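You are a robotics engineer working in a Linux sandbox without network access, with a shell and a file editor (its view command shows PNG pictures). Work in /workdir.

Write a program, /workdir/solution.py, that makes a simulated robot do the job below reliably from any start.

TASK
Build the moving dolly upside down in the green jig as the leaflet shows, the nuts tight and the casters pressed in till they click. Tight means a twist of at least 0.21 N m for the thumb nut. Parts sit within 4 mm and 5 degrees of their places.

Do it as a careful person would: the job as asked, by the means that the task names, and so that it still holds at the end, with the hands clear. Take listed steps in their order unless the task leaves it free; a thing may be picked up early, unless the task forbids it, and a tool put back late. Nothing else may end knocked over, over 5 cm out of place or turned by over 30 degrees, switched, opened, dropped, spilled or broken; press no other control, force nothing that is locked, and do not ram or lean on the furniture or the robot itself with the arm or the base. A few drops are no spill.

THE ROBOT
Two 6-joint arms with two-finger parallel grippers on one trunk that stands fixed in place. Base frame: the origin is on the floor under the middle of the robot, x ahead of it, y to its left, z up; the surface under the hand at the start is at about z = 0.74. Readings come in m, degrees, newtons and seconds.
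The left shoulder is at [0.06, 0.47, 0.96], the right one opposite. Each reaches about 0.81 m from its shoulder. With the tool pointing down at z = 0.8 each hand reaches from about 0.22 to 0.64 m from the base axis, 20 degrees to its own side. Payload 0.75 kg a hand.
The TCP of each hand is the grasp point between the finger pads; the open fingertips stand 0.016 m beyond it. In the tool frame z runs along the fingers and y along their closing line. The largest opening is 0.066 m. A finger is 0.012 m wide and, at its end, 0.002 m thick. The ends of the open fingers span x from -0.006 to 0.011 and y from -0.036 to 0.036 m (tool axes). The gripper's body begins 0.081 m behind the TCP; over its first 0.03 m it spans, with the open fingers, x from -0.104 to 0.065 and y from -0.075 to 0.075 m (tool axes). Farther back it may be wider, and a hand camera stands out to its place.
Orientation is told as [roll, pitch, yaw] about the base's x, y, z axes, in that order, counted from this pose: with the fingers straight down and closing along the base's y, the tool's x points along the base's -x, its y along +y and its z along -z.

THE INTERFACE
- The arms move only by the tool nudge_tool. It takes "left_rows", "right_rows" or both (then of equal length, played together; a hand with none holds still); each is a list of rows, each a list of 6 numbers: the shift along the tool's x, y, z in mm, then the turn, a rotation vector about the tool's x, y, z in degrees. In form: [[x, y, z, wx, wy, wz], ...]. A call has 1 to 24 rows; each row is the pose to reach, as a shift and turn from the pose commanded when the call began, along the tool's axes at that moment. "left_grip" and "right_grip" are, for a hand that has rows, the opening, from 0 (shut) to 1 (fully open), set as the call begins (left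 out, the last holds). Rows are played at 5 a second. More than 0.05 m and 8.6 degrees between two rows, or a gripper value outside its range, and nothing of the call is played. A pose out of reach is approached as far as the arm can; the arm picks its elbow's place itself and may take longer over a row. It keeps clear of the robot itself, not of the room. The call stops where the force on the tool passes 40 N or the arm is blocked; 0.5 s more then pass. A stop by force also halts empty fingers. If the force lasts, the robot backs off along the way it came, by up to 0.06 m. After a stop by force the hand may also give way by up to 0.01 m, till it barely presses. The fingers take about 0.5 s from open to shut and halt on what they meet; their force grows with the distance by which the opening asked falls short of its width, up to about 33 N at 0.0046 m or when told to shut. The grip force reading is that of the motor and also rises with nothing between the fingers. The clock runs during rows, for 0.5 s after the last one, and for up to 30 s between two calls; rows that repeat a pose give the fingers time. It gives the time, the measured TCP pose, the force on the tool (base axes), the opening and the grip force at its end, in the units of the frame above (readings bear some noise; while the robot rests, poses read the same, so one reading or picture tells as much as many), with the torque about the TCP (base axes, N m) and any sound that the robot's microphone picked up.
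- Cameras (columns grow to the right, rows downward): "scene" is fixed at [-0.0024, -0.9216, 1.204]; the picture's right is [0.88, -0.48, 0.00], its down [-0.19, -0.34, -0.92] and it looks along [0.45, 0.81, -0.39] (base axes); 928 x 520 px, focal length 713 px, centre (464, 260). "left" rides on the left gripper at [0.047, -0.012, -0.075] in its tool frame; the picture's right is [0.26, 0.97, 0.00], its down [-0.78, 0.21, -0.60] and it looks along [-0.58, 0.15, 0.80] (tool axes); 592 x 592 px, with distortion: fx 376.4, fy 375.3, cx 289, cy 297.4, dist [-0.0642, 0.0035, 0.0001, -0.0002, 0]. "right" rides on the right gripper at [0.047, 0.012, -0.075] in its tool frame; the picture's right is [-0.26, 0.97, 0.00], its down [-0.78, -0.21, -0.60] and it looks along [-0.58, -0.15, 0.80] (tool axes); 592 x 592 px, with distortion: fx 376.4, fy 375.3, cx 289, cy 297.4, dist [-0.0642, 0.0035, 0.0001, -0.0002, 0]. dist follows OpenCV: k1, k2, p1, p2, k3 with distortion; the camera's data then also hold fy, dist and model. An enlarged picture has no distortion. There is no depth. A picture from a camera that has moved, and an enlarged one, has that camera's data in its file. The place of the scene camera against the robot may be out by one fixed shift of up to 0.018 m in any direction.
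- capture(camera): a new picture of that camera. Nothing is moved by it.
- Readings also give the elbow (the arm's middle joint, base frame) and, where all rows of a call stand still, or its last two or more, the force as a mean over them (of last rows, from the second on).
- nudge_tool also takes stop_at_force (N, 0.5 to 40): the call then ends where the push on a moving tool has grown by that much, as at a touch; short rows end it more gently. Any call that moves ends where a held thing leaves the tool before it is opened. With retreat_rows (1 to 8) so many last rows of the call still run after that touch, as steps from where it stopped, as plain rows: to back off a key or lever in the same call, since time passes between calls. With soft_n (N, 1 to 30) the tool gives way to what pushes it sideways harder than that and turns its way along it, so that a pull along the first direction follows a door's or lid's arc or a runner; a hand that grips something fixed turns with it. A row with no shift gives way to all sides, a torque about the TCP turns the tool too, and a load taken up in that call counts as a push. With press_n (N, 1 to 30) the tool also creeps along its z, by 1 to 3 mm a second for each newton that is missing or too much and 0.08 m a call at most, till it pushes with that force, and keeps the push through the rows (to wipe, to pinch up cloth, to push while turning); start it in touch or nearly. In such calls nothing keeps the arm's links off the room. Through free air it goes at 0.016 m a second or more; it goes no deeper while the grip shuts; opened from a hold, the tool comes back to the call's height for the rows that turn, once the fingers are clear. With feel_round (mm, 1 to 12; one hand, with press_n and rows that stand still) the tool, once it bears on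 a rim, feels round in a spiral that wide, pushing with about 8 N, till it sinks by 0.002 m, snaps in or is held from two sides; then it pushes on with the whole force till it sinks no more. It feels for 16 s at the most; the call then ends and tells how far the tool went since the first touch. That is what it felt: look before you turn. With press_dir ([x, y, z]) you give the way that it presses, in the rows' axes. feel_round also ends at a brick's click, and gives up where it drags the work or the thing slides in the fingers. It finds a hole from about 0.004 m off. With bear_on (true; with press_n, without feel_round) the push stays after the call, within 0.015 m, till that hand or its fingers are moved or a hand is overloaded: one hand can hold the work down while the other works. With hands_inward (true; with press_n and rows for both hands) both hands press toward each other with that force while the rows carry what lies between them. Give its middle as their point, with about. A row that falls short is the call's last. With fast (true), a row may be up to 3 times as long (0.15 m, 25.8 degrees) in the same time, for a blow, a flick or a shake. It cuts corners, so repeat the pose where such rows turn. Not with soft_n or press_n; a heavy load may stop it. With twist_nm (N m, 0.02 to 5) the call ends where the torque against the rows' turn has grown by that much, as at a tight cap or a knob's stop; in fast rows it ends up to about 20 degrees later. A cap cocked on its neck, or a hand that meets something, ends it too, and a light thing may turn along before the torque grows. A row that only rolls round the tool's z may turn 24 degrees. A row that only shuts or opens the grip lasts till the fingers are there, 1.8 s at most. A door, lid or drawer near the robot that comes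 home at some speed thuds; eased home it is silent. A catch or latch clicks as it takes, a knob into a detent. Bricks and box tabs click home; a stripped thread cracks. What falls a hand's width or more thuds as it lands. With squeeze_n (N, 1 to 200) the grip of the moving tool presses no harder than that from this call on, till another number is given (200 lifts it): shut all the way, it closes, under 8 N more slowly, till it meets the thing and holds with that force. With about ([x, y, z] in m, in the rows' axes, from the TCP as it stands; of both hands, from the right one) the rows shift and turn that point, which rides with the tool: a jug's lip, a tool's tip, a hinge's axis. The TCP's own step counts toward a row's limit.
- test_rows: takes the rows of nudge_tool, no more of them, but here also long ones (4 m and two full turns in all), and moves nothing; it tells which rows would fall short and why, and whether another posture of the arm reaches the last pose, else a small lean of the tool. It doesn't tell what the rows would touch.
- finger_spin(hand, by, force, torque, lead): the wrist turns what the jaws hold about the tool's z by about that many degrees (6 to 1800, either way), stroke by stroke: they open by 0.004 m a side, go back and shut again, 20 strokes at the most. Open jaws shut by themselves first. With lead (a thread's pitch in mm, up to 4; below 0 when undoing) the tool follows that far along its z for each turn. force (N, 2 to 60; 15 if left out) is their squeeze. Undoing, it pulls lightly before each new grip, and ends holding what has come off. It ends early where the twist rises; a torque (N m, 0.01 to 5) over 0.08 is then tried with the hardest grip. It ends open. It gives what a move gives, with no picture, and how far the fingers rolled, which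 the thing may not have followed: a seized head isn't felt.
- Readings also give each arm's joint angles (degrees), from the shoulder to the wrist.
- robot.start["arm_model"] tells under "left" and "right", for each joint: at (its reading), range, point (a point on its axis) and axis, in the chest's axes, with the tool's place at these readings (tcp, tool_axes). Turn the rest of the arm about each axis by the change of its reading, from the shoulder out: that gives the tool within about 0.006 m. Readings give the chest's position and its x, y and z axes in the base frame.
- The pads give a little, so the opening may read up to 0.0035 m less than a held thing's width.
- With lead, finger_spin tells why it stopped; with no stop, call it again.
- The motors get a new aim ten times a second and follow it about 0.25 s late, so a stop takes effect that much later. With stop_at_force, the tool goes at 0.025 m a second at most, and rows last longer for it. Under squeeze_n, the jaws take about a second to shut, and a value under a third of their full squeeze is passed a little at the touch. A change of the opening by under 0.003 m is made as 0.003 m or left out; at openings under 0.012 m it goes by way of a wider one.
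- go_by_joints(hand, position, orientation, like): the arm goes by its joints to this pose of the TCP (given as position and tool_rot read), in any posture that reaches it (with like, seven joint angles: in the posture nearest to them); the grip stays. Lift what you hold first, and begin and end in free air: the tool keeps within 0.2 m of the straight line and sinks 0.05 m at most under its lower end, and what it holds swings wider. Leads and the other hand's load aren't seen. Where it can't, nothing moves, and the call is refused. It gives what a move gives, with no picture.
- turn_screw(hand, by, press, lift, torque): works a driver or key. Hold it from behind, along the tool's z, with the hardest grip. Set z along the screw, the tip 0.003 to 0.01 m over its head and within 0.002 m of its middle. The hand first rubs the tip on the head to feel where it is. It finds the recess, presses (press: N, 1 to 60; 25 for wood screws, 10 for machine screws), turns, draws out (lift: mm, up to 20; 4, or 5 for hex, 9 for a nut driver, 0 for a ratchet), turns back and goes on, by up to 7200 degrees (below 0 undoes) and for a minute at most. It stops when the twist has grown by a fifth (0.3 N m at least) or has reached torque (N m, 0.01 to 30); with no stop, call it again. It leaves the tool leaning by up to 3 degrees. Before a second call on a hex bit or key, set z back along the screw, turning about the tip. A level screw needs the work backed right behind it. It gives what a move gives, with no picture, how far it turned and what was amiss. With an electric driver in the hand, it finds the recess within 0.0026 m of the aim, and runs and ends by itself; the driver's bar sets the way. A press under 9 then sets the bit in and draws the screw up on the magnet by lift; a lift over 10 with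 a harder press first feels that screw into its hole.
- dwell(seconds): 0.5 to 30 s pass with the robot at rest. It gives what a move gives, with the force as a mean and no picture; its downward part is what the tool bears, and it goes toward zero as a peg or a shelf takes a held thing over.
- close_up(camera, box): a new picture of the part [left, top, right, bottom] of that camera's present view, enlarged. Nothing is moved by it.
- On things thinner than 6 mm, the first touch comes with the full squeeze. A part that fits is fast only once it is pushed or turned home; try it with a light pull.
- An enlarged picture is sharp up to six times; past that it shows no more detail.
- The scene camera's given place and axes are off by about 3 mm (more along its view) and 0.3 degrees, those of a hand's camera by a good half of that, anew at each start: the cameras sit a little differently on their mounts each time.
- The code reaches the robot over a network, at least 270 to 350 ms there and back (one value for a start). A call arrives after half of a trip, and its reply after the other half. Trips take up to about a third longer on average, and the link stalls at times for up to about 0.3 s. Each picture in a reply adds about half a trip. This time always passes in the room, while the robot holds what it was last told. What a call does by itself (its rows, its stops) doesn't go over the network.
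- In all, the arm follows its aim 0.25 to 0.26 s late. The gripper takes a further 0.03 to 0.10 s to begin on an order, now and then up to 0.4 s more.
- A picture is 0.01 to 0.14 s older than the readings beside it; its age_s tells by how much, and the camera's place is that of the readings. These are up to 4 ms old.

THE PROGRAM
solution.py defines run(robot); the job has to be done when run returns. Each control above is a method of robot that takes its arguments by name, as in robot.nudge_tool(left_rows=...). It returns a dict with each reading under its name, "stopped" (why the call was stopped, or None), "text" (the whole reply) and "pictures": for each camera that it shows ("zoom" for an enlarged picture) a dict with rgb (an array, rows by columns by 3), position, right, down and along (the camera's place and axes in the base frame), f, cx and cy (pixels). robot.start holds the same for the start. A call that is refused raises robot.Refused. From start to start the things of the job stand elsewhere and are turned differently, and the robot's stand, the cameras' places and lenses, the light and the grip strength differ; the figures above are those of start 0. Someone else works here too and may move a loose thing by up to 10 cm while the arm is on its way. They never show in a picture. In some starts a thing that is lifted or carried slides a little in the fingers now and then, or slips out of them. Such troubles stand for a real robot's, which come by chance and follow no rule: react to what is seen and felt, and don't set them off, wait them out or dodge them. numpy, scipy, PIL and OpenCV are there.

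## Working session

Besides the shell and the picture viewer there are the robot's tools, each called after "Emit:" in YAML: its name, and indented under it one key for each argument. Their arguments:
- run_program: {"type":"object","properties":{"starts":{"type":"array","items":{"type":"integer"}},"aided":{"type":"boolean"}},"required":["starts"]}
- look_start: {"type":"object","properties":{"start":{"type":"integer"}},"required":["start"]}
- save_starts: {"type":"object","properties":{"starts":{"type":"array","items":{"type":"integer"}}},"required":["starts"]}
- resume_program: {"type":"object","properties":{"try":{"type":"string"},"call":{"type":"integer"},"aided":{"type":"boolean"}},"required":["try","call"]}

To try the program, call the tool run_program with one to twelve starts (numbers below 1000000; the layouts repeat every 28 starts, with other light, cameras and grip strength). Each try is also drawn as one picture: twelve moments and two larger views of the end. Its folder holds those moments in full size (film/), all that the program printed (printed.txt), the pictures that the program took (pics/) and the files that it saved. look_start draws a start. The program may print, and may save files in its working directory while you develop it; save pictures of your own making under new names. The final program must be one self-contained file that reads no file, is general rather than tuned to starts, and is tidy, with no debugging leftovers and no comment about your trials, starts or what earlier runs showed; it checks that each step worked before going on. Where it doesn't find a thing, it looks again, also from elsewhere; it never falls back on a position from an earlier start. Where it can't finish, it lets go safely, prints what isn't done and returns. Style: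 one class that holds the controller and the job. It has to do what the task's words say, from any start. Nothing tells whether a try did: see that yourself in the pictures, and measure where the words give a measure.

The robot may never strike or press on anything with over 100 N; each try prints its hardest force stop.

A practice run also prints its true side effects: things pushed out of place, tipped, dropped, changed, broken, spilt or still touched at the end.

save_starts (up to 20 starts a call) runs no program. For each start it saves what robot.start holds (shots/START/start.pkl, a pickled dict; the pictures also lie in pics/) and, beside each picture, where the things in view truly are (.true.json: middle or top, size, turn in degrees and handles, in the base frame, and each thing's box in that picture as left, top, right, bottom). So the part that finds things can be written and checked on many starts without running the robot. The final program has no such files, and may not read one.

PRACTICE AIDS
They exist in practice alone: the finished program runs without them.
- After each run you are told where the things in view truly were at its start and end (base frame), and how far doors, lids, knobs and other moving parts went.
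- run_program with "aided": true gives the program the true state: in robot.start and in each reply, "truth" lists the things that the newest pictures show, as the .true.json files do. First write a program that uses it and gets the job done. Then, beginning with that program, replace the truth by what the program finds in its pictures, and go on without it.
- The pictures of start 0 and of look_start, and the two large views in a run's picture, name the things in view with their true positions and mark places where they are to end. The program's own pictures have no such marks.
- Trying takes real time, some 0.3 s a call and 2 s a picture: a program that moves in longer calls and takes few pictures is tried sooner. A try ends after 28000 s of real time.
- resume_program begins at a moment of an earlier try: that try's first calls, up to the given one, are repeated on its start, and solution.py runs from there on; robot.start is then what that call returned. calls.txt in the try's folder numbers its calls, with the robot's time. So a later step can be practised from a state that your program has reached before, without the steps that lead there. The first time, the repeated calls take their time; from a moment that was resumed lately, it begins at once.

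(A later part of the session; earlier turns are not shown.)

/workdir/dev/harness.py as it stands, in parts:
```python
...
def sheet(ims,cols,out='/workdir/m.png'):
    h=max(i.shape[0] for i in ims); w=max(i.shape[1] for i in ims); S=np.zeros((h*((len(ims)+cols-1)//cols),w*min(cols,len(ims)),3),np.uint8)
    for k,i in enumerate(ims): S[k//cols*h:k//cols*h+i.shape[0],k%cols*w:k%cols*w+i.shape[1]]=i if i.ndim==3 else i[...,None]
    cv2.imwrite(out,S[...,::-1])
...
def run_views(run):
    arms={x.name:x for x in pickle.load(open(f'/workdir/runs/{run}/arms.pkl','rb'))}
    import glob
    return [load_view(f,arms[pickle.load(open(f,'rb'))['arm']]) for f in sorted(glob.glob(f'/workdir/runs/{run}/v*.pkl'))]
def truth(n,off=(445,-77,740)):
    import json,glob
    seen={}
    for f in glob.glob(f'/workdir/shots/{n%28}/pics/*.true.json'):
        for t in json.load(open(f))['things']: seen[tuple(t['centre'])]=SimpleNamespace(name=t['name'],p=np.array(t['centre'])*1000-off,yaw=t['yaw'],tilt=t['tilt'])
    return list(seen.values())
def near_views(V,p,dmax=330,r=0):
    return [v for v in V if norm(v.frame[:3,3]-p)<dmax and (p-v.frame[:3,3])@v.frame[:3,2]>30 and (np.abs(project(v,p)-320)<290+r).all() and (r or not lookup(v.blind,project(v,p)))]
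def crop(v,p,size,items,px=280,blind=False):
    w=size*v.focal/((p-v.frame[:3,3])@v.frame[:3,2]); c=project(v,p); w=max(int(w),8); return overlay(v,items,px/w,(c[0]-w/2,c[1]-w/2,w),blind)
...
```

```bash
cd /workdir; sed -n 471,930p dev/src/e_class.py
```

```text
        inner = cv2.erode(np.uint8(self.table), np.ones((13, 13), np.uint8)) > 0
        rests = rests_of(thing.kind)
        for _ in range(5000):
            frame = shifted(rests[self.dice.integers(len(rests))], self.dice.uniform([-160, -420, 0], [180, 400, 0]))
            if len(frames) < count and inner[cell_of(carry(frame, thing.form.corners))].all():
                level = resting_height(room, thing.form, frame)
                if level is not None and (level < 1 or level > 30):
                    frames.append(shifted(frame, level * Z))
        return np.array(frames).reshape(-1, 4, 4)

    def sockets(self):
        return [spot(board.frame, [x, 0, BOARD]) for board in self.all("board") if board.home is not None for x in (-SOCKET_Y, SOCKET_Y)]

    def mouths(self):
        """The holes that take a caster: those of the rack and, once the nuts are on, the sockets."""
        places = [spot(rack.frame, [x, 0, RACK_TOP]) for rack in self.all("rack") for x in RACK_HOLES]
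        return places + self.sockets() * (sum(nut.home is not None for nut in self.all("nut")) == COUNTS["nut"])

    def holes(self, thing):
        """Poses from which a thing, if it is a caster, can drop into a free hole."""
        frames = (pose(np.reshape(self.mouths(), (-1, 1, 3)) + DROP * Z) @ SYMMETRY["washer"]).reshape(-1, 4, 4)
        body = thing.form.hull[thing.form.hull[:, 2] >= 0]
        return frames[(thing.kind == "caster") & (clearance(self.room(thing), carry(frames, body)).min(1) > 6)]

    def jaw_gap(self, thing, tool, width):
        """The opening that leaves as much room outside the fingers as inside."""
        openings = np.minimum(width + np.array([5, 7, 10, 14, 30 if thing.kind == "caster" else 14]), 66)
        outside = hand_gap(self.room(thing), np.tile(tool, (len(openings), 1, 1)), openings)
        return openings[np.argmax(np.minimum((openings - width) / 2, outside + 1 + (outside > 3.5) * 15))]

    @staticmethod
    def way_out(thing, tool):
        """The direction in which open fingers leave a thing, and how far they have to go."""
        if thing.form.size > 100:
            return unit(Z - tool[2, 1] * tool[:3, 1]), 14
        up = -tool[:3, 2] if thing.kind == "caster" else unit(Z - tool[2, 1] * tool[:3, 1])
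        return up, ((carry(thing.frame, thing.form.corners) - spot(tool, TIP)) @ up).max()

    def pick(self, arm, thing, grip, width):
        """Takes a thing, lifts it and measures how it sits in the fingers."""
        self.use(arm)
        tool = thing.frame @ grip
        up, low = self.way_out(thing, tool)
        heights = low + np.arange(10, 110, 5)
        hovers = shifted(tool, heights[:, None] * up)
        cost = np.abs(heights - low - 25) / 10 + strain(joints_for(arm, hovers)) / 3 + 3 * np.maximum(8 - self.gaps(arm, hovers, 66), 0)
        high = heights[cost.argmin()]
        self.go(arm, joints_for(arm, shifted(tool, high * up)), 66)
        found = self.refit(thing, [self.look(arm)], loose(2, 1.5, 3, 3) if thing.kind == "caster" else loose(2, 0.5, 0.7, 2))
        if found.quality < 0.42:
            raise Trouble(f"the {thing.kind} is not where it was")
        thing.frame = found.frame
        tool = thing.frame @ grip
        opening = self.jaw_gap(thing, tool, width)
        way = self.ramp(arm, tool, spot(tool, TIP), opening, up)
        self.follow(arm, way(np.linspace(high, low + 6, 5)[1:]), grip=opening)
        self.follow(arm, way(np.linspace(low + 6, 7, 4 + int(low / 12))[1:]))
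        self.follow(arm, way([4, 1.5, 0]))
        self.grip(arm, 0)
        self.note("closed", self.opening(arm), self.reading[arm.name + "_gripper_force"], step_to(tool, self.tool(arm)))
        arm.held, arm.inside, arm.width = thing, inverse(self.tool(arm)) @ thing.frame, width
        if not self.holding(arm):
            arm.held = None
            self.grip(arm, opening)
            self.glide(arm, shifted(tool, high * up))
            raise Trouble(f"the fingers missed the {thing.kind}")
        self.glide(arm, shifted(tool, 30 * (Z if thing.kind == "caster" else up)), 5)
        self.check_hold(arm)

    def grip(self, arm, opening, **options):
        self.send(arm, [arm.sent] * 2, opening, **options)

    def holding(self, arm):
        return arm.width - 6 < self.opening(arm) < arm.width + 5

    def check_hold(self, arm):
        """Measures how the held thing sits in the fingers. Returns the view."""
        thing = arm.held
        view = self.look(arm)
        tool = view.frame @ arm.fingers
        thing.frame = tool @ arm.inside
        found = refine(thing, [view], loose(2, 2, 3, 3), reaches=(14, 9, 5, 3), slack=0)
        self.note("held", thing.kind, self.opening(arm), found.quality, found.count, found.frame, step_to(found.frame, thing.frame))
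        if not self.holding(arm) or found.quality < 0.35:
            arm.held = None
            raise Trouble(f"the {thing.kind} has slipped")
        thing.frame, arm.inside = found.frame, inverse(tool) @ found.frame
        return view

    def bring(self, arm, goals, height):
        """Carries the held thing to some height above the easiest of its goals. Returns that goal."""
        frames = (goals[:, None] @ SYMMETRY[arm.held.kind]).reshape(-1, 4, 4)
        cost = efforts(arm, self.room(), frames, inverse(arm.inside)[None], np.array([arm.width]), lenient=True)[:, 0]
        cost += 0.05 * np.abs(joints_for(arm, frames @ inverse(arm.inside)) - self.joints(arm)).max(1)
        self.note("bring", cost.min(), frames[cost.argmin()])
        if not np.isfinite(cost.min()):
            raise Trouble(f"the {arm.held.kind} cannot be brought to its place in this grip")
        goal = frames[cost.argmin()]
        self.go(arm, joints_for(arm, shifted(goal, height * Z) @ inverse(arm.inside)))
        return goal

    def let_go(self, arm):
        """Opens the fingers and lifts them clear."""
        thing, tool = arm.held, self.tool(arm)
        thing.frame, arm.held = tool @ arm.inside, None
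        self.grip(arm, self.jaw_gap(thing, tool, arm.width))
        up, low = self.way_out(thing, tool)
        self.glide(arm, shifted(tool, (low + 25) * up))

    def set_down(self, arm, goals):
        """Lays the held thing down, or stands it in a hole, and sees how it has come to rest."""
        thing = arm.held
        goal = self.bring(arm, goals, 32)
        view = self.check_hold(arm)
        if thing.kind == "caster" and goal[2, 2] > 0.9:
            goal = self.offset(view, goal[:3, 3]) @ goal
            self.lower_in(arm, goal, STEM - DROP)
            self.glide(arm, goal @ inverse(arm.inside), 2)
            goal = shifted(goal, -DROP * Z)
        else:
            way = self.ramp(arm, goal @ inverse(arm.inside), goal[:3, 3], arm.width)
            self.follow(arm, way([26, 20, 14, 8]))
            self.play(arm, way([5, 2, 0, -2]))
        self.let_go(arm)
        thing.frame = goal
        found = self.near(thing, [self.look(arm)])
        thing.frame, thing.score = found.frame if found.score > SURE else goal, found.score

    def fetch(self, thing, goals, fitting=True):
        """Gets a thing into a hand that can take it to one of the goals, by way of stops if need be."""
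        for toll in (5, 7, 9, 12, 20, 40):
            if thing.score < SURE:
                self.relocate(thing)
            arm, grip, width, ends = self.choose(thing, goals, fitting, toll)
            self.note("fetch", thing.kind, arm.name, grip, width, ends[0])
            self.pick(arm, thing, grip, width)
            if ends is goals:
                return arm
            self.set_down(arm, ends)
        raise Trouble(f"the {thing.kind} does not get within reach")

    def stow(self, thing):
        """Puts a loose thing somewhere else, a caster in the rack."""
        for places in (self.holes(thing), self.parking(thing, 30)):
            places = places[(norm(places[:, :2, 3] - thing.frame[:2, 3], axis=1) > 70) & (places[:, 2, 3] < 33)]
            if len(places):
                return self.set_down(self.fetch(thing, places, fitting=False), places)
        raise Trouble(f"there is no room for the {thing.kind}")

    def make_room(self, thing, seat):
        """Clears away what lies on a thing, at its seat or, for a bar, in the jig."""
        for other in self.loose_things():
            if other is not thing and any(touching(other, frame[:3, 3], thing.form.size + 160) for frame in (thing.frame, seat)):
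                room = relief([other])
                on_it = clearance(room, carry(thing.frame, thing.form.points) + 3 * Z).min() < 0
                at_seat = clearance(room, carry(seat, thing.form.points)).min() < 6
                in_jig = thing.form.size > 100 > other.form.size and (np.abs(other.frame[:2, 3]) < JIG.corners[:, :2].max(0)).all()
                if on_it or at_seat or in_jig:
                    self.note("clear", other.kind, on_it, at_seat, in_jig)
                    self.persist(self.stow, other)

    def offset(self, view, point, *without):
        """The small move by which a view shows the jig and what is built in it displaced, near a point."""
        built = [thing for thing in self.visible(*without) if thing.home is not None and touching(thing, point, 130)]
        near = [thing for thing in self.visible() if not any(thing is other for other in built) and touching(thing, point, 200)]
        found = fit(joined(built), np.eye(4), [view], pivoted(loose(0.8, 0.4, 0.15, 0.2), point), near, reaches=(7, 4, 3), slack=0)
        self.note("offset", found.quality, found.count, step_to(found.frame @ pose(point), pose(point)))
        return found.frame if found.quality > 0.45 and found.count > 40 else np.eye(4)

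    def height_over(self, arm, goal):
        """How far the highest end of the held thing is above its goal."""
        self.check_hold(arm)
        ends = np.outer([-1, 1], X) * min(arm.held.form.size - 20, 100) * (arm.held.form.size > 100)
        self.note("over", step_to(arm.held.frame, goal))
        return (carry(arm.held.frame, ends) - carry(goal, ends))[:, 2].max()

    def lower_in(self, arm, goal, depth):
        """Lowers the held thing until it has passed the mouth of its guides, some depth above its goal."""
        entry = shifted(goal, depth * Z)
        for attempt, (x, y) in enumerate(SEARCH):
            way = self.ramp(arm, entry @ inverse(arm.inside), entry[:3, 3], arm.width)
            aside = np.array([x, y, 0, 0, 0, 0])
            self.follow(arm, way([6, 14, 17, 14, 11] if attempt else [22, 18, 14, 11], aside))
            self.follow(arm, way([9, 7, 5], aside), 0.6)
            self.play(arm, way([3, 1, -1, -3, -5], aside))
            if self.height_over(arm, goal) < depth - 2.5:
                return
        raise Trouble(f"the {arm.held.kind} does not go in")

    def work_down(self, arm, goal):
        """Brings the held thing down its guides to its goal, rocking it where it catches."""
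        self.glide(arm, shifted(goal, -1.5 * Z) @ inverse(arm.inside), 4)
        for radius in (2, 3.5, 5, 5, 7, 0):
            height = self.height_over(arm, goal)
            if height < 2.5:
                return
            tool, angle = shifted(goal, (height - 1) * Z) @ inverse(arm.inside), np.arange(18) * 0.7 + radius
            path = joints_for(arm, shifted(tool, radius * np.c_[np.cos(angle), np.sin(angle), 0 * angle]))
            self.play(arm, path + pushing(arm, path[0], -2 * Z, tool[:3, 3]))
            self.glide(arm, shifted(goal, max(height - 8, -1.5) * Z) @ inverse(arm.inside), 4)
            if step_to(self.tool(arm) @ arm.inside, goal)[2] < height - 5:
                self.glide(arm, shifted(goal, -1.5 * Z) @ inverse(arm.inside), 4)
        raise Trouble(f"the {arm.held.kind} does not go down")

    def withdraw(self, arm):
        """Gets a hand clear after trouble, with what it holds set down."""
        if arm.held and not self.holding(arm):
            arm.held.frame, arm.held = self.tool(arm) @ arm.inside, None
        if arm.held:
            self.glide(arm, shifted(self.tool(arm), 45 * Z), 5)
            self.check_hold(arm)
            self.set_down(arm, np.r_[self.holes(arm.held), self.parking(arm.held, 100)])
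        elif spot(self.tool(arm), TIP)[2] < 130:
            self.grip(arm, min(self.opening(arm) + 10, 66))
            exits = shifted(self.tool(arm), 60 * unit(np.outer([0.2, 1, 3, 9], Z) - self.tool(arm)[:3, 2]))
            free = np.isfinite(strain(joints_for(arm, exits))) * np.minimum(self.gaps(arm, exits, 66), 8)
            self.glide(arm, exits[free.argmax()])

    def persist(self, step, thing, *arguments, patience=7):
        """Does a step with a thing; after trouble, finds that thing again and starts over."""
        last = None
        for _ in range(patience):
            try:
                if isinstance(last, Stuck) and patience > 3:
                    others = [other for other in self.loose_things() if other is not thing]
                    gaps = [norm(carry(thing.frame, thing.form.hull) - other.frame[:3, 3], axis=1).min() for other in others]
                    if min(gaps, default=np.inf) < 110:
                        self.persist(self.stow, others[np.argmin(gaps)], patience=3)
                if last:
                    for arm in self.arms:
                        self.withdraw(arm)
                    if thing.home is not None:
                        thing.frame = thing.home
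                        return None
                    self.relocate(thing)
                return step(thing, *arguments)
            except Trouble as trouble:
                self.note("TROUBLE", trouble)
                last = trouble
        raise last

    def lay(self, thing, seat, depth, fall=0):
        """Lays a thing into guides whose mouth is some depth above its seat; it may slide down the last bit."""
        goal, depth = shifted(seat, fall * Z), depth - fall
        arm = self.fetch(thing, goal[None])
        goal = self.bring(arm, goal[None], depth + 24)
        seen = self.offset(self.check_hold(arm), goal[:3, 3]) @ goal
        self.lower_in(arm, seen, depth)
        self.work_down(arm, seen)
        self.let_go(arm)
        thing.frame = shifted(thing.frame, -fall * Z)
        self.confirm(arm, thing, shifted(goal, -fall * Z))

    def confirm(self, arm, thing, seat):
        """Checks that a thing sits in its seat, and counts it as built."""
        view = self.look(arm)
        found = self.refit(thing, [view], loose(2, 1, 1, 1))
        thing.frame = found.frame
        thing.frame = inverse(self.offset(view, seat[:3, 3])) @ found.frame
        miss = step_to(thing.frame, seat)
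        self.note("laid", thing.kind, miss)
        disc = thing.kind in ("washer", "nut")
        if found.quality < 0.42 or norm(miss[:3]) > 3.5 or norm(miss[3:6 - disc]) > rad(2 if thing.form.size > 100 else 5):
            raise Trouble(f"the {thing.kind} does not lie in its place")
        thing.home, thing.frame = seat, moved(seat, miss * [1, 1, 0, 0, 0, 1])

    # ------------------------------------------------------------ nuts

    def sweep(self, arm, nut, inside):
        """The headings through which a hand can turn a nut clockwise without letting go."""
        headings = -rad(np.arange(0, 720, 4))
        tools = pose(np.r_[nut.frame[:2, 3], SEATED], about(Z, headings[:90])) @ inverse(inside)
        good = strain(joints_for(arm, tools)) < 8
        good[good] = hand_gap(self.room(nut), tools[good], 42) > 1
        runs = np.split(np.arange(180), np.flatnonzero(~np.tile(good, 2)))
        return headings[max(runs, key=len)[1:]][:80]

    def stroke(self, arm, centre, headings, grip, **options):
        """Sets the fingers, then turns the hand about a stud, following the thread."""
        upright = arm.inside[2, 2] < -0.99
        count = int(abs(headings[-1] - headings[0]) / rad(21 if upright else 7.5)) + 2
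        headings = np.linspace(headings[0], headings[-1], count)[1:]
        sink = PITCH * np.minimum(headings - headings[0], 0) / (2 * np.pi)
        path = joints_for(arm, pose(centre + sink[:, None] * Z, about(Z, headings)) @ inverse(arm.inside))
        options.setdefault("lead", 0.5 if upright else 0.8)
        reply = self.play(arm, path, grip, pause=2 * (grip is not None), fast=upright and count > 2, **options)
        if grip:
            arm.trim = arm.trim + 0.5 * (path[-1] - self.joints(arm))
        return reply

    def nut_on(self, arm, nut, stud):
        """Where the arm's camera shows the middle of a nut on its stud, and how high it sits."""
        view = self.look(arm)
        nut.frame = pose(nut.frame[:3, 3], about(Z, np.arctan2(nut.frame[1, 0], nut.frame[0, 0])))
        found = self.refit(nut, [view], loose(1.5, 1.5, 0.7, 8))
        nut.frame, offset = found.frame, self.offset(view, stud)
        place = spot(inverse(offset), found.frame[:3, 3])
        self.note("NUT", place, "in tool", inverse(self.tool(arm)) @ found.frame)
        if found.quality < 0.35 or norm(place[:2] - stud[:2]) > 4:
            raise Trouble("the nut is not on its stud")
        height = np.clip(place[2], SEATED, stud[2] + NUT - NOSE)
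        return spot(offset, np.r_[stud[:2], height]), height

    def tighten(self, arm, centre, headings):
        """Turns a seated nut in small steps until the twist is high or the fingers ride over its corners."""
        self.grip(arm, 0)
        least, lean = self.opening(arm), -arm.inside[2, 2]
        for heading in np.arange(headings[0], headings[-1] + rad(5), -rad(5))[:20]:
            reply = self.stroke(arm, centre, [heading, heading - rad(5)], None)
            twist = -self.tool(arm)[:3, 2] @ reply[arm.name + "_ft_torque"]
            least = min(least, self.opening(arm))
            self.note("step", twist, self.opening(arm))
            if twist > 0.15 + 0.35 * lean or (self.opening(arm) > least + 1.1 and twist > 0.15 + 0.15 * lean):
                return True
        return False

    def screw_on(self, nut, seat):
        """Sets a nut on the plain nose of a stud, runs it down and tightens it."""
        stud = np.r_[seat[:2, 3], JIG_TOP + STUD]
        if norm(nut.frame[:2, 3] - stud[:2]) > 4 or nut.frame[2, 2] < 0.9 and nut.frame[2, 2] > -0.9:
            arm = self.fetch(nut, pose([stud + (NUT - NOSE) * Z]))
            goal = self.bring(arm, pose([stud + (NUT - NOSE) * Z]), NOSE + 24)
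            seen = self.offset(self.check_hold(arm), stud) @ goal
            self.lower_in(arm, seen, NOSE)
            self.let_go(arm)
            nut.frame = goal
        holds = [(arm, inverse(pose(np.zeros(3), leaning(lean)) @ pose([-1.5 * bool(lean), 0, -12.5])), abs(lean) / 5)
                 for arm in self.arms for lean in range(-45, 46, 5)]
        arm, inside, _ = max(holds, key=lambda hold: len(self.sweep(hold[0], nut, hold[1])) - hold[2] + 3 * (hold[0] is self.right))
        headings, arm.inside = self.sweep(arm, nut, inside), inside
        self.note("sweep", arm.name, inside, np.degrees(headings[[0, -1]]))
        if len(headings) < 12:
            raise Stuck("no arm can turn the nut")
        self.use(arm)
        self.go(arm, joints_for(arm, pose(nut.frame[:3, 3] + 28 * Z, about(Z, headings[0])) @ inverse(inside)), 42)
        centre, height = self.nut_on(arm, nut, stud)
        way = self.ramp(arm, pose(centre, about(Z, headings[0])) @ inverse(inside), centre, 42)
        self.follow(arm, way([22, 16, 10]))
        self.follow(arm, way([6, 3, 0]))
        seated = tight = False
        for _ in range(int(rad(4500) / (headings[0] - headings[-1])) + 3):
            if seated:
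                seated, tight = False, self.tighten(arm, centre, headings)
            elif height > stud[2] + NUT - NOSE - 1:
                seated = self.stroke(arm, centre - 2 * Z, headings, 0, lead=0.8, twist_nm=0.3)["stopped"]
            else:
                seated = self.stroke(arm, centre, headings, 0, twist_nm=0.3)["stopped"]
            if tight:
                break
            now = self.tool(arm) @ inside
            reached = headings[np.cos(headings - np.arctan2(now[1, 0], now[0, 0])).argmax()]
            nut.frame = shifted(nut.frame, (max(height - PITCH * (headings[0] - reached) / (2 * np.pi), SEATED) - height) * Z)
            self.stroke(arm, centre, [reached, headings[0]], 42)
            centre, height = self.nut_on(arm, nut, stud)
        self.grip(arm, 42)
        self.glide(arm, shifted(self.tool(arm), 30 * Z))
        if not tight or self.nut_on(arm, nut, stud)[1] > SEATED + 3.5:
            raise Trouble("the nut does not run down tight")
        nut.home, nut.frame = seat, pose(seat[:3, 3], nut.frame[:3, :3])

    # ------------------------------------------------------------ casters

    def press_in(self, caster, seat):
        """Stands a caster in its socket and pushes it straight down, harder and harder, until it clicks."""
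        arm = self.fetch(caster, seat[None])
        self.bring(arm, seat[None], STEM + 24)
        seen = self.offset(self.check_hold(arm), seat[:3, 3]) @ seat
        self.lower_in(arm, seen, STEM)
        self.glide(arm, seen @ inverse(arm.inside), 3)
        self.height_over(arm, seen)
        posture = joints_for(arm, seen @ inverse(arm.inside))
        for force in range(4, 37, 3):
            reply = self.play(arm, [posture + pushing(arm, posture, -force * Z, seen[:3, 3])])
            self.note("press", force, reply[arm.name + "_ft_force"], step_to(self.tool(arm) @ arm.inside, seen))
            if "snap" in reply["text"] or "click" in reply["text"]:
                caster.home = seat
            if caster.home is not None or norm(reply[arm.name + "_ft_force"]) > 34:
                break
        self.play(arm, [posture + pushing(arm, posture, -share * force * Z, seen[:3, 3]) for share in (0.7, 0.4, 0.2, 0)])
        self.let_go(arm)
        caster.frame = seen
        if caster.home is None:
            raise Trouble("the caster does not click in")
        self.confirm(arm, caster, seat)

    # ------------------------------------------------------------ the job

    def mount(self, kind, seat, step, *arguments):
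        """Builds in one part, unless its seat is taken."""
        if not any(thing.home is not None and norm(thing.home[:3, 3] - seat[:3, 3]) < 10 for thing in self.all(kind)):
            thing = self.spare(kind, seat)
            self.make_room(thing, seat)
            self.persist(step, thing, seat, *arguments)
            self.note("DONE", kind)

    def studs(self, height):
        """Seats on the studs, the one hardest to reach first."""
        places = [spot(rail.frame, [x, 0, 0]) for rail in self.all("rail") for x in (-PITCH_X, PITCH_X)]
        return [pose([x, y, height]) for x, y, _ in sorted(places, key=lambda place: -place[0] - 2 * place[1])]

    def lay_bars(self):
        for kind, y in (("rail", -RAIL_Y), ("slat", 0), ("rail", RAIL_Y)):
            self.mount(kind, pose([0, y, JIG_TOP]), self.lay, 7.7)
        for x in (PITCH_X, -PITCH_X):
            self.mount("board", pose([x, 0, JIG_TOP + BAR], about(Z, np.pi / 2)), self.lay, STUD - BAR)

    def lay_washers(self):
        for seat in self.studs(SEATED - NUT - 1):
            self.mount("washer", seat, self.lay, JIG_TOP + STUD - seat[2, 3] + 1, 6)

    def screw_nuts(self):
        for seat in self.studs(SEATED):
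            self.mount("nut", seat, self.screw_on)

    def press_casters(self):
        for place in sorted(self.sockets(), key=lambda place: -place[0] - 2 * place[1]):
            self.mount("caster", pose(place, about(Z, -np.pi / 2)), self.press_in)

    def inspect(self):
        """Looks over the dolly from its four corners and checks that its parts are in their places."""
        views = []
        for x, y in ((1, 1), (-1, 1), (1, -1), (-1, -1)):
            arm = self.left if y > 0 else self.right
            self.use(arm)
            views.append(self.view_of(arm, [PITCH_X * x, RAIL_Y * y, 40], 220, [0.3, -0.4 * y, -1]))
            views[-1].frame = inverse(self.offset(views[-1], [PITCH_X * x, RAIL_Y * y, 0])) @ views[-1].frame
        for thing in self.visible():
            if thing.kind in ("board", "nut", "caster") and thing.home is not None:
                found = self.refit(thing, best_views(views, thing.form, thing.frame, 2) or views, loose(3, 2, 2, 4))
                self.note("final", thing.kind, found.quality, step_to(found.frame, thing.home))
                if found.quality > SURE and norm(step_to(found.frame, thing.home)[:3]) > 4:
                    raise Trouble(f"a {thing.kind} is out of its place")

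    def build(self):
        """Does the leaflet's steps in their order and leaves the hands clear."""
        steps = {"finding the parts": self.survey, "the rails, the slat and the boards": self.lay_bars,
                 "the washers": self.lay_washers, "the nuts": self.screw_nuts, "the casters": self.press_casters,
                 "the last check": self.inspect}
        try:
            for name, step in list(steps.items()):
                step()
                del steps[name]
        except Trouble as trouble:
            print(f"Stopped because {trouble}. Not done: {'; '.join(steps)}.")
        for arm in self.arms:
            for step in (self.withdraw, self.withdraw, self.park):
                try:
                    step(arm)
                except Trouble as trouble:
                    print(f"While clearing the hands: {trouble}.")


def run(robot):
    Builder(robot).build()
```

```bash
cd /workdir; cat dev/harness.py; cat dev/sol_full.py; cat dev/ov.py; cat dev/sm dev/lg dev/ctx.sh dev/taps.py
```

```text
import os
os.environ.setdefault('OPENBLAS_NUM_THREADS','1')
import sys,pickle,time,traceback
import job
from job import *
np.set_printoptions(precision=2,suppress=True,linewidth=200)
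def fmt(w):
    if isinstance(w,(float,np.floating)): return '%.2f'%w
    if isinstance(w,np.ndarray):
        if w.shape==(4,4): return '<%.1f %.1f %.1f | %.1f %.1f %.1f>'%(*w[:3,3],*Rotation.from_matrix(w[:3,:3]).as_euler('xyz',degrees=True))
        if w.shape==(6,): return '[%.1f %.1f %.1f | %.2f %.2f %.2f]'%(*w[:3],*np.degrees(w[3:]))
    return str(w)
class Timeout(Exception): pass
class Dev(Builder):
    limit=2700
    def __init__(s,robot):
        s.f=open('log.txt','w',buffering=1); s.n=0; s.t0=time.process_time(); s.calls=[]
        super().__init__(robot)
    def note(s,*w): print('%4d %6.1f c%.0f'%(s.n,s.reading['t'],time.process_time()-s.t0),*[fmt(x) for x in w],file=s.f)
    def call(s,control,**k):
        if s.reading['t']>s.limit: raise Timeout()
        r=super().call(control,**k); s.n+=1
        s.calls.append((s.n,control,k,{a:b for a,b in r.items() if a!='pictures'}))
        for l in r.get('text','').split('\n'):
            if control!='capture' and not l.startswith(('t:','left_','right_','chest','left joints','right joints','stops so far')) and l.strip(): s.note('  >>',control,l[:300])
        return r
    def send(s,arm,commands,grip=None,**k):
        r=super().send(arm,commands,grip,**k); s.moves=getattr(s,'moves',[]); s.moves.append((s.n,arm.name,np.array(commands),s.joints(arm))); return r
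    def look(s,arm):
        v=super().look(arm); v.n=s.n
        pickle.dump(dict(jpg=cv2.imencode('.png',v.rgb)[1],joints=v.joints,opening=v.opening,arm=v.arm,frame=v.frame,focal=v.focal,fingers=arm.fingers,table=v.table),open('v%04d.pkl'%s.n,'wb'))
        return v
    def mark(s,label):
        st={k:v for k,v in vars(s).items() if k not in('robot','f','calls','rooms','reading','t0')}
        os.makedirs('/workdir/ck',exist_ok=True)
        pickle.dump(st,open('/workdir/ck/%s.pkl'%s.key(s.reading),'wb')); s.note('MARK',label,'call',s.n); print('MARK',label,s.n) if s.loud else 0
    loud=False
    @staticmethod
    def key(r): return '%.1f_%.2f_%.2f'%(r['t'],r['left_position'][0],r['right_position'][1])
    @classmethod
    def open(c,robot):
        import glob
        if robot.start['t']<1: return c(robot),False
        s=c.__new__(c); s.robot=robot; s.reading=robot.start; s.f=open('log.txt','w',buffering=1); s.t0=time.process_time(); s.calls=[]; s.rooms=[]
        def d(f):
            t,a,b=map(float,os.path.basename(f)[:-4].split('_')); return abs(t-robot.start['t'])+300*abs(a-robot.start['left_position'][0])+300*abs(b-robot.start['right_position'][1])
        f=min(glob.glob('/workdir/ck/*.pkl'),key=d); vars(s).update(pickle.load(open(f,'rb'))); s.note('resumed',f,d(f))
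        for t in s.things:
            if t.kind in FORMS: t.form=FORMS[t.kind]
        return s,True
    def dump(s):
        pickle.dump(s.calls,open('calls.pkl','wb')); pickle.dump(s.arms,open('arms.pkl','wb')); pickle.dump(getattr(s,'moves',[]),open('moves.pkl','wb'))
def load_view(f,arm=None):
    d=pickle.load(open(f,'rb')); rgb=cv2.imdecode(d['jpg'],1)
    if not hasattr(load_view,'out'):
        load_view.out=develop(pickle.load(open('/workdir/shots/0/start.pkl','rb'))['pictures']['right']).outside
    v=SimpleNamespace(rgb=rgb,tone=np.uint8(cv2.GaussianBlur(15.7*np.sqrt(rgb.astype(np.float32)+8),(0,0),0.6)),focal=d['focal'],lens=np.array([[d['focal'],0,320],[0,d['focal'],320],[0,0,1]]),outside=load_view.out,backdrop=False,odds={},frame=d['frame'],joints=d['joints'],opening=d['opening'],arm=d['arm'],n=int(f[-8:-4]))
    a=arm or SimpleNamespace(fingers=d['fingers'])
    bodies=[part(side,v.opening) for part in (finger_blade,finger_root) for side in (-1,1)]
    v.blind=v.outside|silhouette(seen_from(v,inverse(a.fingers)),[b.corners for b in bodies],4)
    if arm: v.frame=camera_frame(arm,v.joints)
    v.table=d.get('table',table_colour(v))
    if v.table is None: v.table=np.log([135,115,100])
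    return v
def overlay(v,items,scale=1,crop=None,blind=True):
    im=v.rgb.copy()
    if blind: im[v.blind]=im[v.blind]//2+np.uint8([0,0,60])
    x0=y0=0
    if crop is not None:
        x0,y0,w=[int(c) for c in crop]; im=cv2.warpAffine(im,np.float32([[1,0,-x0],[0,1,-y0]]),(w,w))
    im=cv2.resize(im,None,fx=scale,fy=scale,interpolation=cv2.INTER_CUBIC if scale>=1 else cv2.INTER_AREA)
    for k,(form,frame) in enumerate(items):
        for p in outline(v,form,frame,step=max(1.5,4/scale)).pixels:
            cv2.circle(im,tuple(int(x) for x in((p-[x0,y0]+.5)*scale-.5)*16),10,(255,0,255) if k%2==0 else (0,255,255),-1,cv2.LINE_AA,4)
    if hasattr(v,'n'): cv2.putText(im,str(v.n),(3,14),0,.45,(255,255,0))
    return im
def sheet(ims,cols,out='/workdir/m.png'):
    h=max(i.shape[0] for i in ims); w=max(i.shape[1] for i in ims); S=np.zeros((h*((len(ims)+cols-1)//cols),w*min(cols,len(ims)),3),np.uint8)
    for k,i in enumerate(ims): S[k//cols*h:k//cols*h+i.shape[0],k%cols*w:k%cols*w+i.shape[1]]=i if i.ndim==3 else i[...,None]
    cv2.imwrite(out,S[...,::-1])
def sharp(form,frame,v,others=(),sig=1.0):
    o=outline(v,form,frame,others,2.5); off,w=nearby_edges(v,o,4)
    return np.array([(w*np.exp(-off**2/2/sig**2)).max(1,initial=0).sum(),len(off)])
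def tune(make,par,views,frames,keys,spread,steps=(1,.5,.25),others=None,priors=None):
    par=dict(par); others=others or [()]*len(views); priors=priors or list(frames)
    for st in steps:
        form=make(**par); frames=[fit(form,T,[v],spread,o,prior=P,reaches=(5,3),slack=0).frame for v,T,o,P in zip(views,frames,others,priors)]
        for k in keys:
            def sc(x):
                form=make(**{**par,k:x}); s=sum(sharp(form,T,v,o,max(1,st*1.5)) for v,T,o in zip(views,frames,others)); return s[0]/s[1]**.7
            xs=par[k]+st*np.array([0,-1,1,-2,2]); S=[sc(x) for x in xs]; par[k]=round(float(xs[np.argmax(S)]),2)
        print(par,round(max(S),3),flush=True)
    return par,frames
def tune2(make,par,groups,keys,spread,reaches=(8,6,4,3,3),slack=.5):
    """groups: list of [frame, prior, views, others]; make returns list of parts"""
    par=dict(par); P=len(keys)
    def pts(par): return np.vstack([p.corners if p.planes is not None else p.edges[:,:3] for p in make(**par)])
    for reach in reaches:
        form=shape(make(**par),10); C=pts(par); dC=np.stack([(pts({**par,k:par[k]+.01})-C)/.01 for k in keys],-1)
        E=form.edges; ia=norm(E[:,None,:3]-C,axis=2).argmin(1); ib=norm(E[:,None,3:6]-C,axis=2).argmin(1)
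        H=np.eye(P)*1.0; g=np.zeros(P); Q=[]
        for G in groups:
            f=fit(form,G[0],G[2],spread,G[3],prior=G[1],reaches=(reach,),slack=slack); G[0]=T=f.frame; Q.append(f.quality)
            n=P+6+2*len(G[2]); h=np.zeros((n,n)); b=np.zeros(n); h[P:P+6,P:P+6]=4*inverse(spread); b[P:P+6]=h[P:P+6,P:P+6]@step_to(G[1],T)
            for k,v in enumerate(G[2]):
                h[P+6+2*k:P+8+2*k,P+6+2*k:P+8+2*k]=np.eye(2)*4/(slack*v.focal/norm(v.frame[:3,3]-T[:3,3])+1e-3)**2
                o=outline(v,form,T,G[3],2.5)
                if len(o.points)<5: continue
                off,w=nearby_edges(v,o,reach+2); w=w*np.exp(-.5*(off/(reach/2.2))**2); W=w.sum(1); r=(w*off).sum(1)/(W+1e-9); W=W/(W+.15)
                run=E[:,3:6]-E[:,:3]; s=np.clip(((o.points[:,None]-E[:,:3])*run).sum(2)/(run*run).sum(1),0,1); e=norm(E[:,:3]+s[...,None]*run-o.points[:,None],axis=2).argmin(1); s=s[np.arange(len(e)),e][:,None,None]
                wd=carry(T,o.points); rate=((project(v,wd+.01*np.eye(3)[:,None])-o.pixels)*o.across).sum(2).T*100
                J=np.zeros((len(e),n)); J[:,:P]=np.einsum('ni,nip->np',rate@T[:3,:3],(1-s)*dC[ia[e]]+s*dC[ib[e]]); J[:,P:P+6]=np.c_[rate,np.cross(wd-T[:3,3],rate)]; J[:,P+6+2*k:P+8+2*k]=o.across
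                h+=J.T@(J*W[:,None]); b+=J.T@(W*r)
            S=h[:P,P:]@inverse(h[P:,P:]); H+=h[:P,:P]-S@h[P:,:P]; g+=b[:P]-S@b[P:]
        d=np.linalg.solve(H,g)*1.3
        for k,x in zip(keys,d): par[k]=round(float(par[k]+x),2)
    print({k:par[k] for k in keys},'q',np.round(Q,2),flush=True)
    return par
def run_views(run):
    arms={x.name:x for x in pickle.load(open(f'/workdir/runs/{run}/arms.pkl','rb'))}
    import glob
    return [load_view(f,arms[pickle.load(open(f,'rb'))['arm']]) for f in sorted(glob.glob(f'/workdir/runs/{run}/v*.pkl'))]
def truth(n,off=(445,-77,740)):
    import json,glob
    seen={}
    for f in glob.glob(f'/workdir/shots/{n%28}/pics/*.true.json'):
        for t in json.load(open(f))['things']: seen[tuple(t['centre'])]=SimpleNamespace(name=t['name'],p=np.array(t['centre'])*1000-off,yaw=t['yaw'],tilt=t['tilt'])
    return list(seen.values())
def near_views(V,p,dmax=330,r=0):
    return [v for v in V if norm(v.frame[:3,3]-p)<dmax and (p-v.frame[:3,3])@v.frame[:3,2]>30 and (np.abs(project(v,p)-320)<290+r).all() and (r or not lookup(v.blind,project(v,p)))]
def crop(v,p,size,items,px=280,blind=False):
    w=size*v.focal/((p-v.frame[:3,3])@v.frame[:3,2]); c=project(v,p); w=max(int(w),8); return overlay(v,items,px/w,(c[0]-w/2,c[1]-w/2,w),blind)
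class Dry(Builder):
    """planning-only dry run from a checkpoint"""
    loud=True
    @classmethod
    def at(c,t):
        import glob
        f=min(glob.glob('/workdir/ck/*.pkl'),key=lambda f:abs(float(os.path.basename(f).split('_')[0])-t))
        b=c.__new__(c); vars(b).update(pickle.load(open(f,'rb'))); b.rooms=[]; b.clock=0; b.reading={'right_gripper_force':0,'left_gripper_force':0,'t':0}
        for a in b.arms: a.q=a.aim; a.open=66
        for t in b.things:
            if t.kind in FORMS: t.form=FORMS[t.kind]
        if not b.all('pedestal'): b.add('pedestal', pose(b.right.shoulder + b.right.errors[:3]), shape([block(220, 2000, -300, -35)], 200))
        return b
    def note(s,*w):
        if s.loud and w[0] not in('follow','closed','over','held','press','bring'): print('  %.0f c%.0f'%(s.clock,time.process_time()),*map(fmt,w))
    def mark(s,l): s.note('MARK',l)
    def dump(s): pass
    def joints(s,arm): return arm.q
    def opening(s,arm): return arm.width if arm.held else arm.open
    def anchor(s,arm): pass
    def send(s,arm,commands,grip=None,**k):
        arm.q=arm.aim; s.clock+=0.2*len(commands)+1
        if grip is not None: arm.open=grip
        return {'stopped':None,'text':'snap','right_ft_force':[0],'left_ft_force':[0]}
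    def look(s,arm): s.clock+=.6; return SimpleNamespace(frame=camera_frame(arm,arm.q),focal=376,blind=np.zeros((640,640),bool))
    def refit(s,thing,views,spread,reaches=0): return SimpleNamespace(frame=thing.frame,quality=.8,count=100)
    def offset(s,*a): return np.eye(4)
    def relocate(s,thing): thing.score=.8
    def check_hold(s,arm): arm.held.frame=s.tool(arm)@arm.inside; return s.look(arm)
    def near(s,t,views): return SimpleNamespace(frame=t.frame,score=.8)
    def confirm(s,arm,thing,seat): thing.home=thing.frame=seat
    def locate(s,kind,last=None): return SimpleNamespace(frame=pose([94.5-60*3*(len(s.all(kind))%2),-414.4,16.5]) if kind=='washer' else pose([150,-150,FORMS[kind].corners[:,2].max()]),score=.8)
    def nut_on(s,arm,nut,stud): return np.r_[stud[:2],nut.frame[2,3]],nut.frame[2,3]
    def tighten(s,*a): return True
    def stroke(s,arm,centre,*a,**k): r=super().stroke(arm,centre,*a,**k); r['stopped']=centre[2]<60.6; return r
import sys; sys.path.insert(0,'/workdir/dev')
from harness import *
def run(robot):
    b,resumed=Dev.open(robot)
    def marked(name):
        f=getattr(type(b),name)
        def g(s):
            if name=='survey' and resumed: return
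            f(s); s.mark(name)
        setattr(type(b),name,g)
    for n in 'survey lay_bars lay_washers screw_nuts press_casters'.split(): marked(n)
    try: b.build()
    except Timeout: print('dev timeout')
    except Exception: traceback.print_exc(file=b.f) if hasattr(b,'f') else traceback.print_exc(); print('exception')
    finally: b.dump()
"""ov.py RUN n[:x0,y0,w] ... : views with the logged poses of that call (held/refit) and the jig"""
import sys,re; sys.path.insert(0,'/workdir/dev')
from harness import *
def P(s):
    x=list(map(float,s.replace('|','').split())); return pose(x[:3],Rotation.from_euler('xyz',x[3:],degrees=True).as_matrix())
def logged(run,n):
    out=[]
    for l in open(f'/workdir/runs/{run}/log.txt'):
        m=re.match(r' *(\d+) .* (held|refit|near) (\w+) .*?<(.*?)>',l)
        if m and int(m[1])==n: out.append((FORMS[m[3]],P(m[4])))
    return out[-1:]
if __name__=='__main__':
    ims=[]; run=sys.argv[1]; S=int(os.environ.get('S',480))
    for a in sys.argv[2:]:
        if 'start' in a: run=a; continue
        n=int(a.split(':')[0]); c=list(map(int,a.split(':')[1].split(','))) if ':' in a else (0,0,640)
        ims.append(overlay(load_view(f'/workdir/runs/{run}/v{n:04d}.pkl'),logged(run,n)+[(JIG,np.eye(4))]*int(os.environ.get('J',0)),S/c[2],c,blind=False))
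    sheet(ims,int(os.environ.get('C',3)))
#!/bin/bash
# sm RUNNO : one-line-per-event summary
for d in /workdir/runs/$1_start*; do echo "== $(basename $d)"; grep -E 'TROUBLE|DONE|MARK|Error|clear|heard' $d/log.txt | sed -E 's/^ *([0-9]+) +([0-9]+)\.[0-9] c[0-9]+ +/\1|\2 /; s/>> [a-z_]+ heard: /~/; s/TROUBLE /!/; s/ call [0-9]+//; s/DONE /+/; s/(was stopped: ).*hand\): /\1/; s/the //g' | cut -c1-70 | awk -v ORS='; ' '{ if ($2 ~ /^\+/ || $2 ~ /^~/) print $2; else print }'; echo; done
#!/bin/bash
# lg RUN [pattern]
grep -E "${2:-.}" /workdir/runs/$1/log.txt | sed -E 's/^ *([0-9]+) +([0-9]+)\.[0-9] c[0-9]+/\1 \2s/' | cut -c1-${W:-150}
ctx () 
{ 
    W=${W:-160} dev/lg $1 | grep -v -E 'follow|jig|adjust' | grep -E -B$3 -A$4 "$2" | head -${5:-40}
}
import sys,re,glob,collections
R=collections.defaultdict(list)
for d in sorted(glob.glob(f'/workdir/runs/{sys.argv[1]}_start*')):
    cur=None;kind=None
    for l in open(d+'/log.txt'):
        w=l.split()
        if w[3]=='fetch': kind=w[4]+' '+w[5][0]; width=re.search(r'> ([\d.]+) <',l)[1]; kind+=' w'+width[:2] if w[4]=='caster' else ''
        if w[3]=='bring':
            g=re.search(r'<(.*?)\|',l)[1].split(); cur=[]; R[kind].append((d.split('start')[1],w[0],g,cur))
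        if w[3]=='over' and cur is not None:
            cur.append([float(x) for x in re.search(r'\[(.*?)\]',l)[1].replace('|','').split()])
for k,v in sorted(R.items()):
    out=[]
    for s,n,g,c in v:
        if not c: continue
        z=float(g[2]); kind=k.split()[0]
        depth={'rail':7.7,'slat':7.7,'board':33.5,'washer':9.5,'nut':5.2,'caster':16 if z<55 and z>40 else 8}[kind]
        lever=0 if kind in('washer','nut','caster') else 100*3.14/180
        ok=[i for i,o in enumerate(c) if o[2]+lever*abs(o[4 if kind!='board' else 3])<depth-2.5]
        out.append(f'{s}:{ok[0]+1 if ok else "X%d"%len(c)}')
    print(k,' '.join(out))
```

```bash
cd /workdir; ls runs/032_start10/ | head -50 | tr '\n' ' '; ls runs/032_start10/film; W=200 dev/lg 032_start10 | grep -v -E 'follow|jig|adjust' | sed -n 1,45p; python3 - <<'E'
import sys; sys.path.insert(0,'/workdir/dev')
from harness import *
for t in truth(10): print(t.name,t.p,t.yaw,t.tilt)
E
```

```text
arms.pkl calls.pkl calls.txt film film.png log.txt moves.pkl pics printed.txt solution.py v0005.pkl v0007.pkl v0009.pkl v0011.pkl v0014.pkl v0016.pkl v0018.pkl v0020.pkl v0022.pkl v0024.pkl v0026.pkl v0028.pkl v0030.pkl v0032.pkl v0034.pkl v0036.pkl v0039.pkl v0041.pkl v0043.pkl v0045.pkl v0048.pkl v0050.pkl v0052.pkl v0054.pkl v0056.pkl v0058.pkl v0060.pkl v0062.pkl v0064.pkl v0068.pkl v0074.pkl v0076.pkl v0080.pkl v0082.pkl v0085.pkl v0088.pkl v0094.pkl v0097.pkl v0102.pkl v0104.pkl 00_0s.png
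01_28s.png
02_61s.png
03_107s.png
04_150s.png
05_191s.png
06_240s.png
07_299s.png
08_377s.png
09_520s.png
10_652s.png
11_782s.png
20 45s fingers 0.72 <2.6 0.7 -0.4 | 0.1 0.1 -0.2>
54 117s fingers 0.71 <-2.0 0.6 -2.1 | -0.0 0.1 0.0>
64 132s leaflet <246.4 -33.5 0.1 | 0.1 0.4 -2.7> 0.73
64 132s board <60.1 304.9 -0.8 | 0.5 -0.0 4.3> 0.78
64 132s board <47.8 210.7 -0.5 | -0.2 0.0 0.7> 0.77
64 132s rack <4.8 -319.7 0.1 | -0.1 0.0 -0.0> 0.74
64 132s rail <-67.4 -257.2 -0.4 | -0.1 -0.0 -1.2> 0.74
64 132s rail <-10.9 396.5 -0.9 | 0.3 0.1 4.5> 0.63
64 132s slat <165.8 50.1 -0.5 | -0.4 0.0 87.9> 0.71
64 132s holder <4.7 -414.7 -0.1 | 0.0 0.0 -0.0> 0.43
64 132s caster <115.4 -373.7 13.6 | -64.7 16.6 151.9> 0.72
64 132s caster <105.5 -231.3 15.6 | 92.5 0.4 120.1> 0.69
64 132s caster <6.5 -168.2 15.6 | 93.3 -0.5 28.1> 0.68
64 132s caster <219.0 -422.5 14.7 | 92.2 0.2 117.4> 0.68
64 132s nut <-178.6 -93.0 7.6 | 0.4 0.4 -12.7> 0.75
64 132s nut <287.1 -320.3 6.8 | 0.1 -0.2 -17.2> 0.74
64 132s nut <-113.8 -191.6 7.5 | 0.3 0.0 2.5> 0.73
64 132s nut <212.3 -297.4 7.0 | 0.0 0.0 14.7> 0.71
64 132s washer <-25.4 -414.7 16.3 | 0.5 0.4 -0.0> 0.80
64 132s washer <-85.4 -414.8 16.5 | 1.0 -0.4 -0.0> 0.78
64 132s washer <-201.6 -249.4 17.4 | 10.7 -6.1 -0.3> 0.25
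64 132s MARK survey call 64
64 132s plans 3.33 3.33
64 132s fetch rail right <-3.0 0.0 23.0 | 180.0 0.0 -0.0> 56.00 <0.0 -100.0 12.0 | 0.0 0.0 0.0>
68 156s refit rail 0.73 339 <-68.4 -257.7 -0.4 | 0.3 -0.2 -1.4> [-1.0 -0.5 0.1 | 0.32 -0.17 -0.15]
72 164s closed 55.50 27.10 [-1.3 -0.7 0.0 | -0.18 -0.02 -0.18]
74 166s held rail 55.50 0.80 410 <-69.6 -258.2 29.8 | 0.2 0.0 -1.8> [0.7 0.9 0.4 | 0.09 -0.05 -0.10]
74 166s bring 0.03 <0.0 -100.0 12.0 | 0.0 0.0 0.0>
76 170s held rail 55.50 0.76 410 <-3.2 -100.9 41.5 | -0.2 0.5 0.2> [-0.0 0.1 -0.2 | 0.08 0.13 0.06]
76 170s offset 0.58 96 [0.2 -0.2 0.2 | 0.06 0.01 -0.09]
80 176s held rail 55.50 0.76 412 <-0.2 -100.3 14.7 | -0.3 0.1 -0.1> [0.2 -0.0 0.0 | -0.08 0.03 0.05]
80 176s over [-0.3 -0.2 2.5 | -0.31 0.06 -0.05]
82 178s held rail 55.50 0.76 410 <-0.1 -100.2 12.3 | 0.1 0.0 -0.1> [0.0 -0.0 0.0 | -0.02 -0.12 -0.00]
82 178s over [-0.3 0.0 0.1 | 0.06 0.02 0.04]
85 182s refit rail 0.66 329 <-0.4 -99.8 11.5 | 1.0 0.1 -0.1> [-0.3 0.3 -0.8 | 0.88 0.10 -0.06]
85 182s offset 0.62 208 [-0.2 -0.3 0.3 | 0.05 -0.05 -0.11]
85 182s laid rail [-0.1 0.5 -0.8 | 0.95 0.17 -0.00]
85 182s DONE rail
85 182s plans 23.00 21.57
85 182s fetch slat right <-68.3 2.9 24.7 | 167.3 -19.5 4.3> 40.00 <-60.7 -258.6 0.0 | 0.0 0.0 0.0>
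88 194s refit slat 0.74 174 <166.5 50.1 -0.3 | -0.4 0.2 87.9> [0.7 0.0 0.2 | -0.16 0.09 -0.02]
92 202s closed 41.00 27.20 [-3.0 -1.2 -0.8 | -0.32 0.51 -0.01]
94 204s held slat 40.30 0.41 188 <159.4 48.8 22.4 | -4.4 3.4 86.4> [3.0 2.5 3.2 | -2.74 -5.12 -0.88]
94 204s bring 6.79 <-60.7 -258.6 0.0 | 0.0 0.0 180.0>
97 212s held slat 39.50 0.44 189 <-60.2 -257.1 32.9 | -6.6 0.1 -179.1> [1.2 0.7 0.0 | 6.45 0.18 1.14]
middle slat [165.  49.  19.] -2.0 0
carpeted rail [ -67. -258.   27.] 89.0 0
long board [ 48. 210.   9.] 1.0 0
carpeted rail [-11. 395.  27.] 95.0 0
long board [ 60. 304.   9.] -176.0 0
washer [ -85. -416.   17.] -90.0 0
washer [ -25. -416.   17.] -90.0 0
washer [  51. -414.   13.] -95.0 21
washer [  95. -415.   20.] -41.0 30
thumb nut [ 287. -321.    7.] -110.0 0
caster [ 116. -221.   15.] 120.0 93
thumb nut [-114. -192.    7.] 61.0 0
caster [  17. -181.   15.] 28.0 94
thumb nut [ 212. -298.    7.] 142.0 0
caster [ 231. -413.   15.] 117.0 93
thumb nut [-179.  -93.    7.] -174.0 0
```

```bash
cd /workdir; cat > /tmp/a.py <<'E'
import sys; sys.path.insert(0,'/workdir/dev')
from harness import *
V=run_views('032_start10')[:29]
p=np.array([72,-415,12.])
vs=near_views(V,p,500)
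print([v.n for v in vs])
sheet([crop(v,p,130,[],380) for v in vs[:8]],4)
E
python3 /tmp/a.py
```

```text
[11, 24, 26, 30, 32, 34, 36]
```

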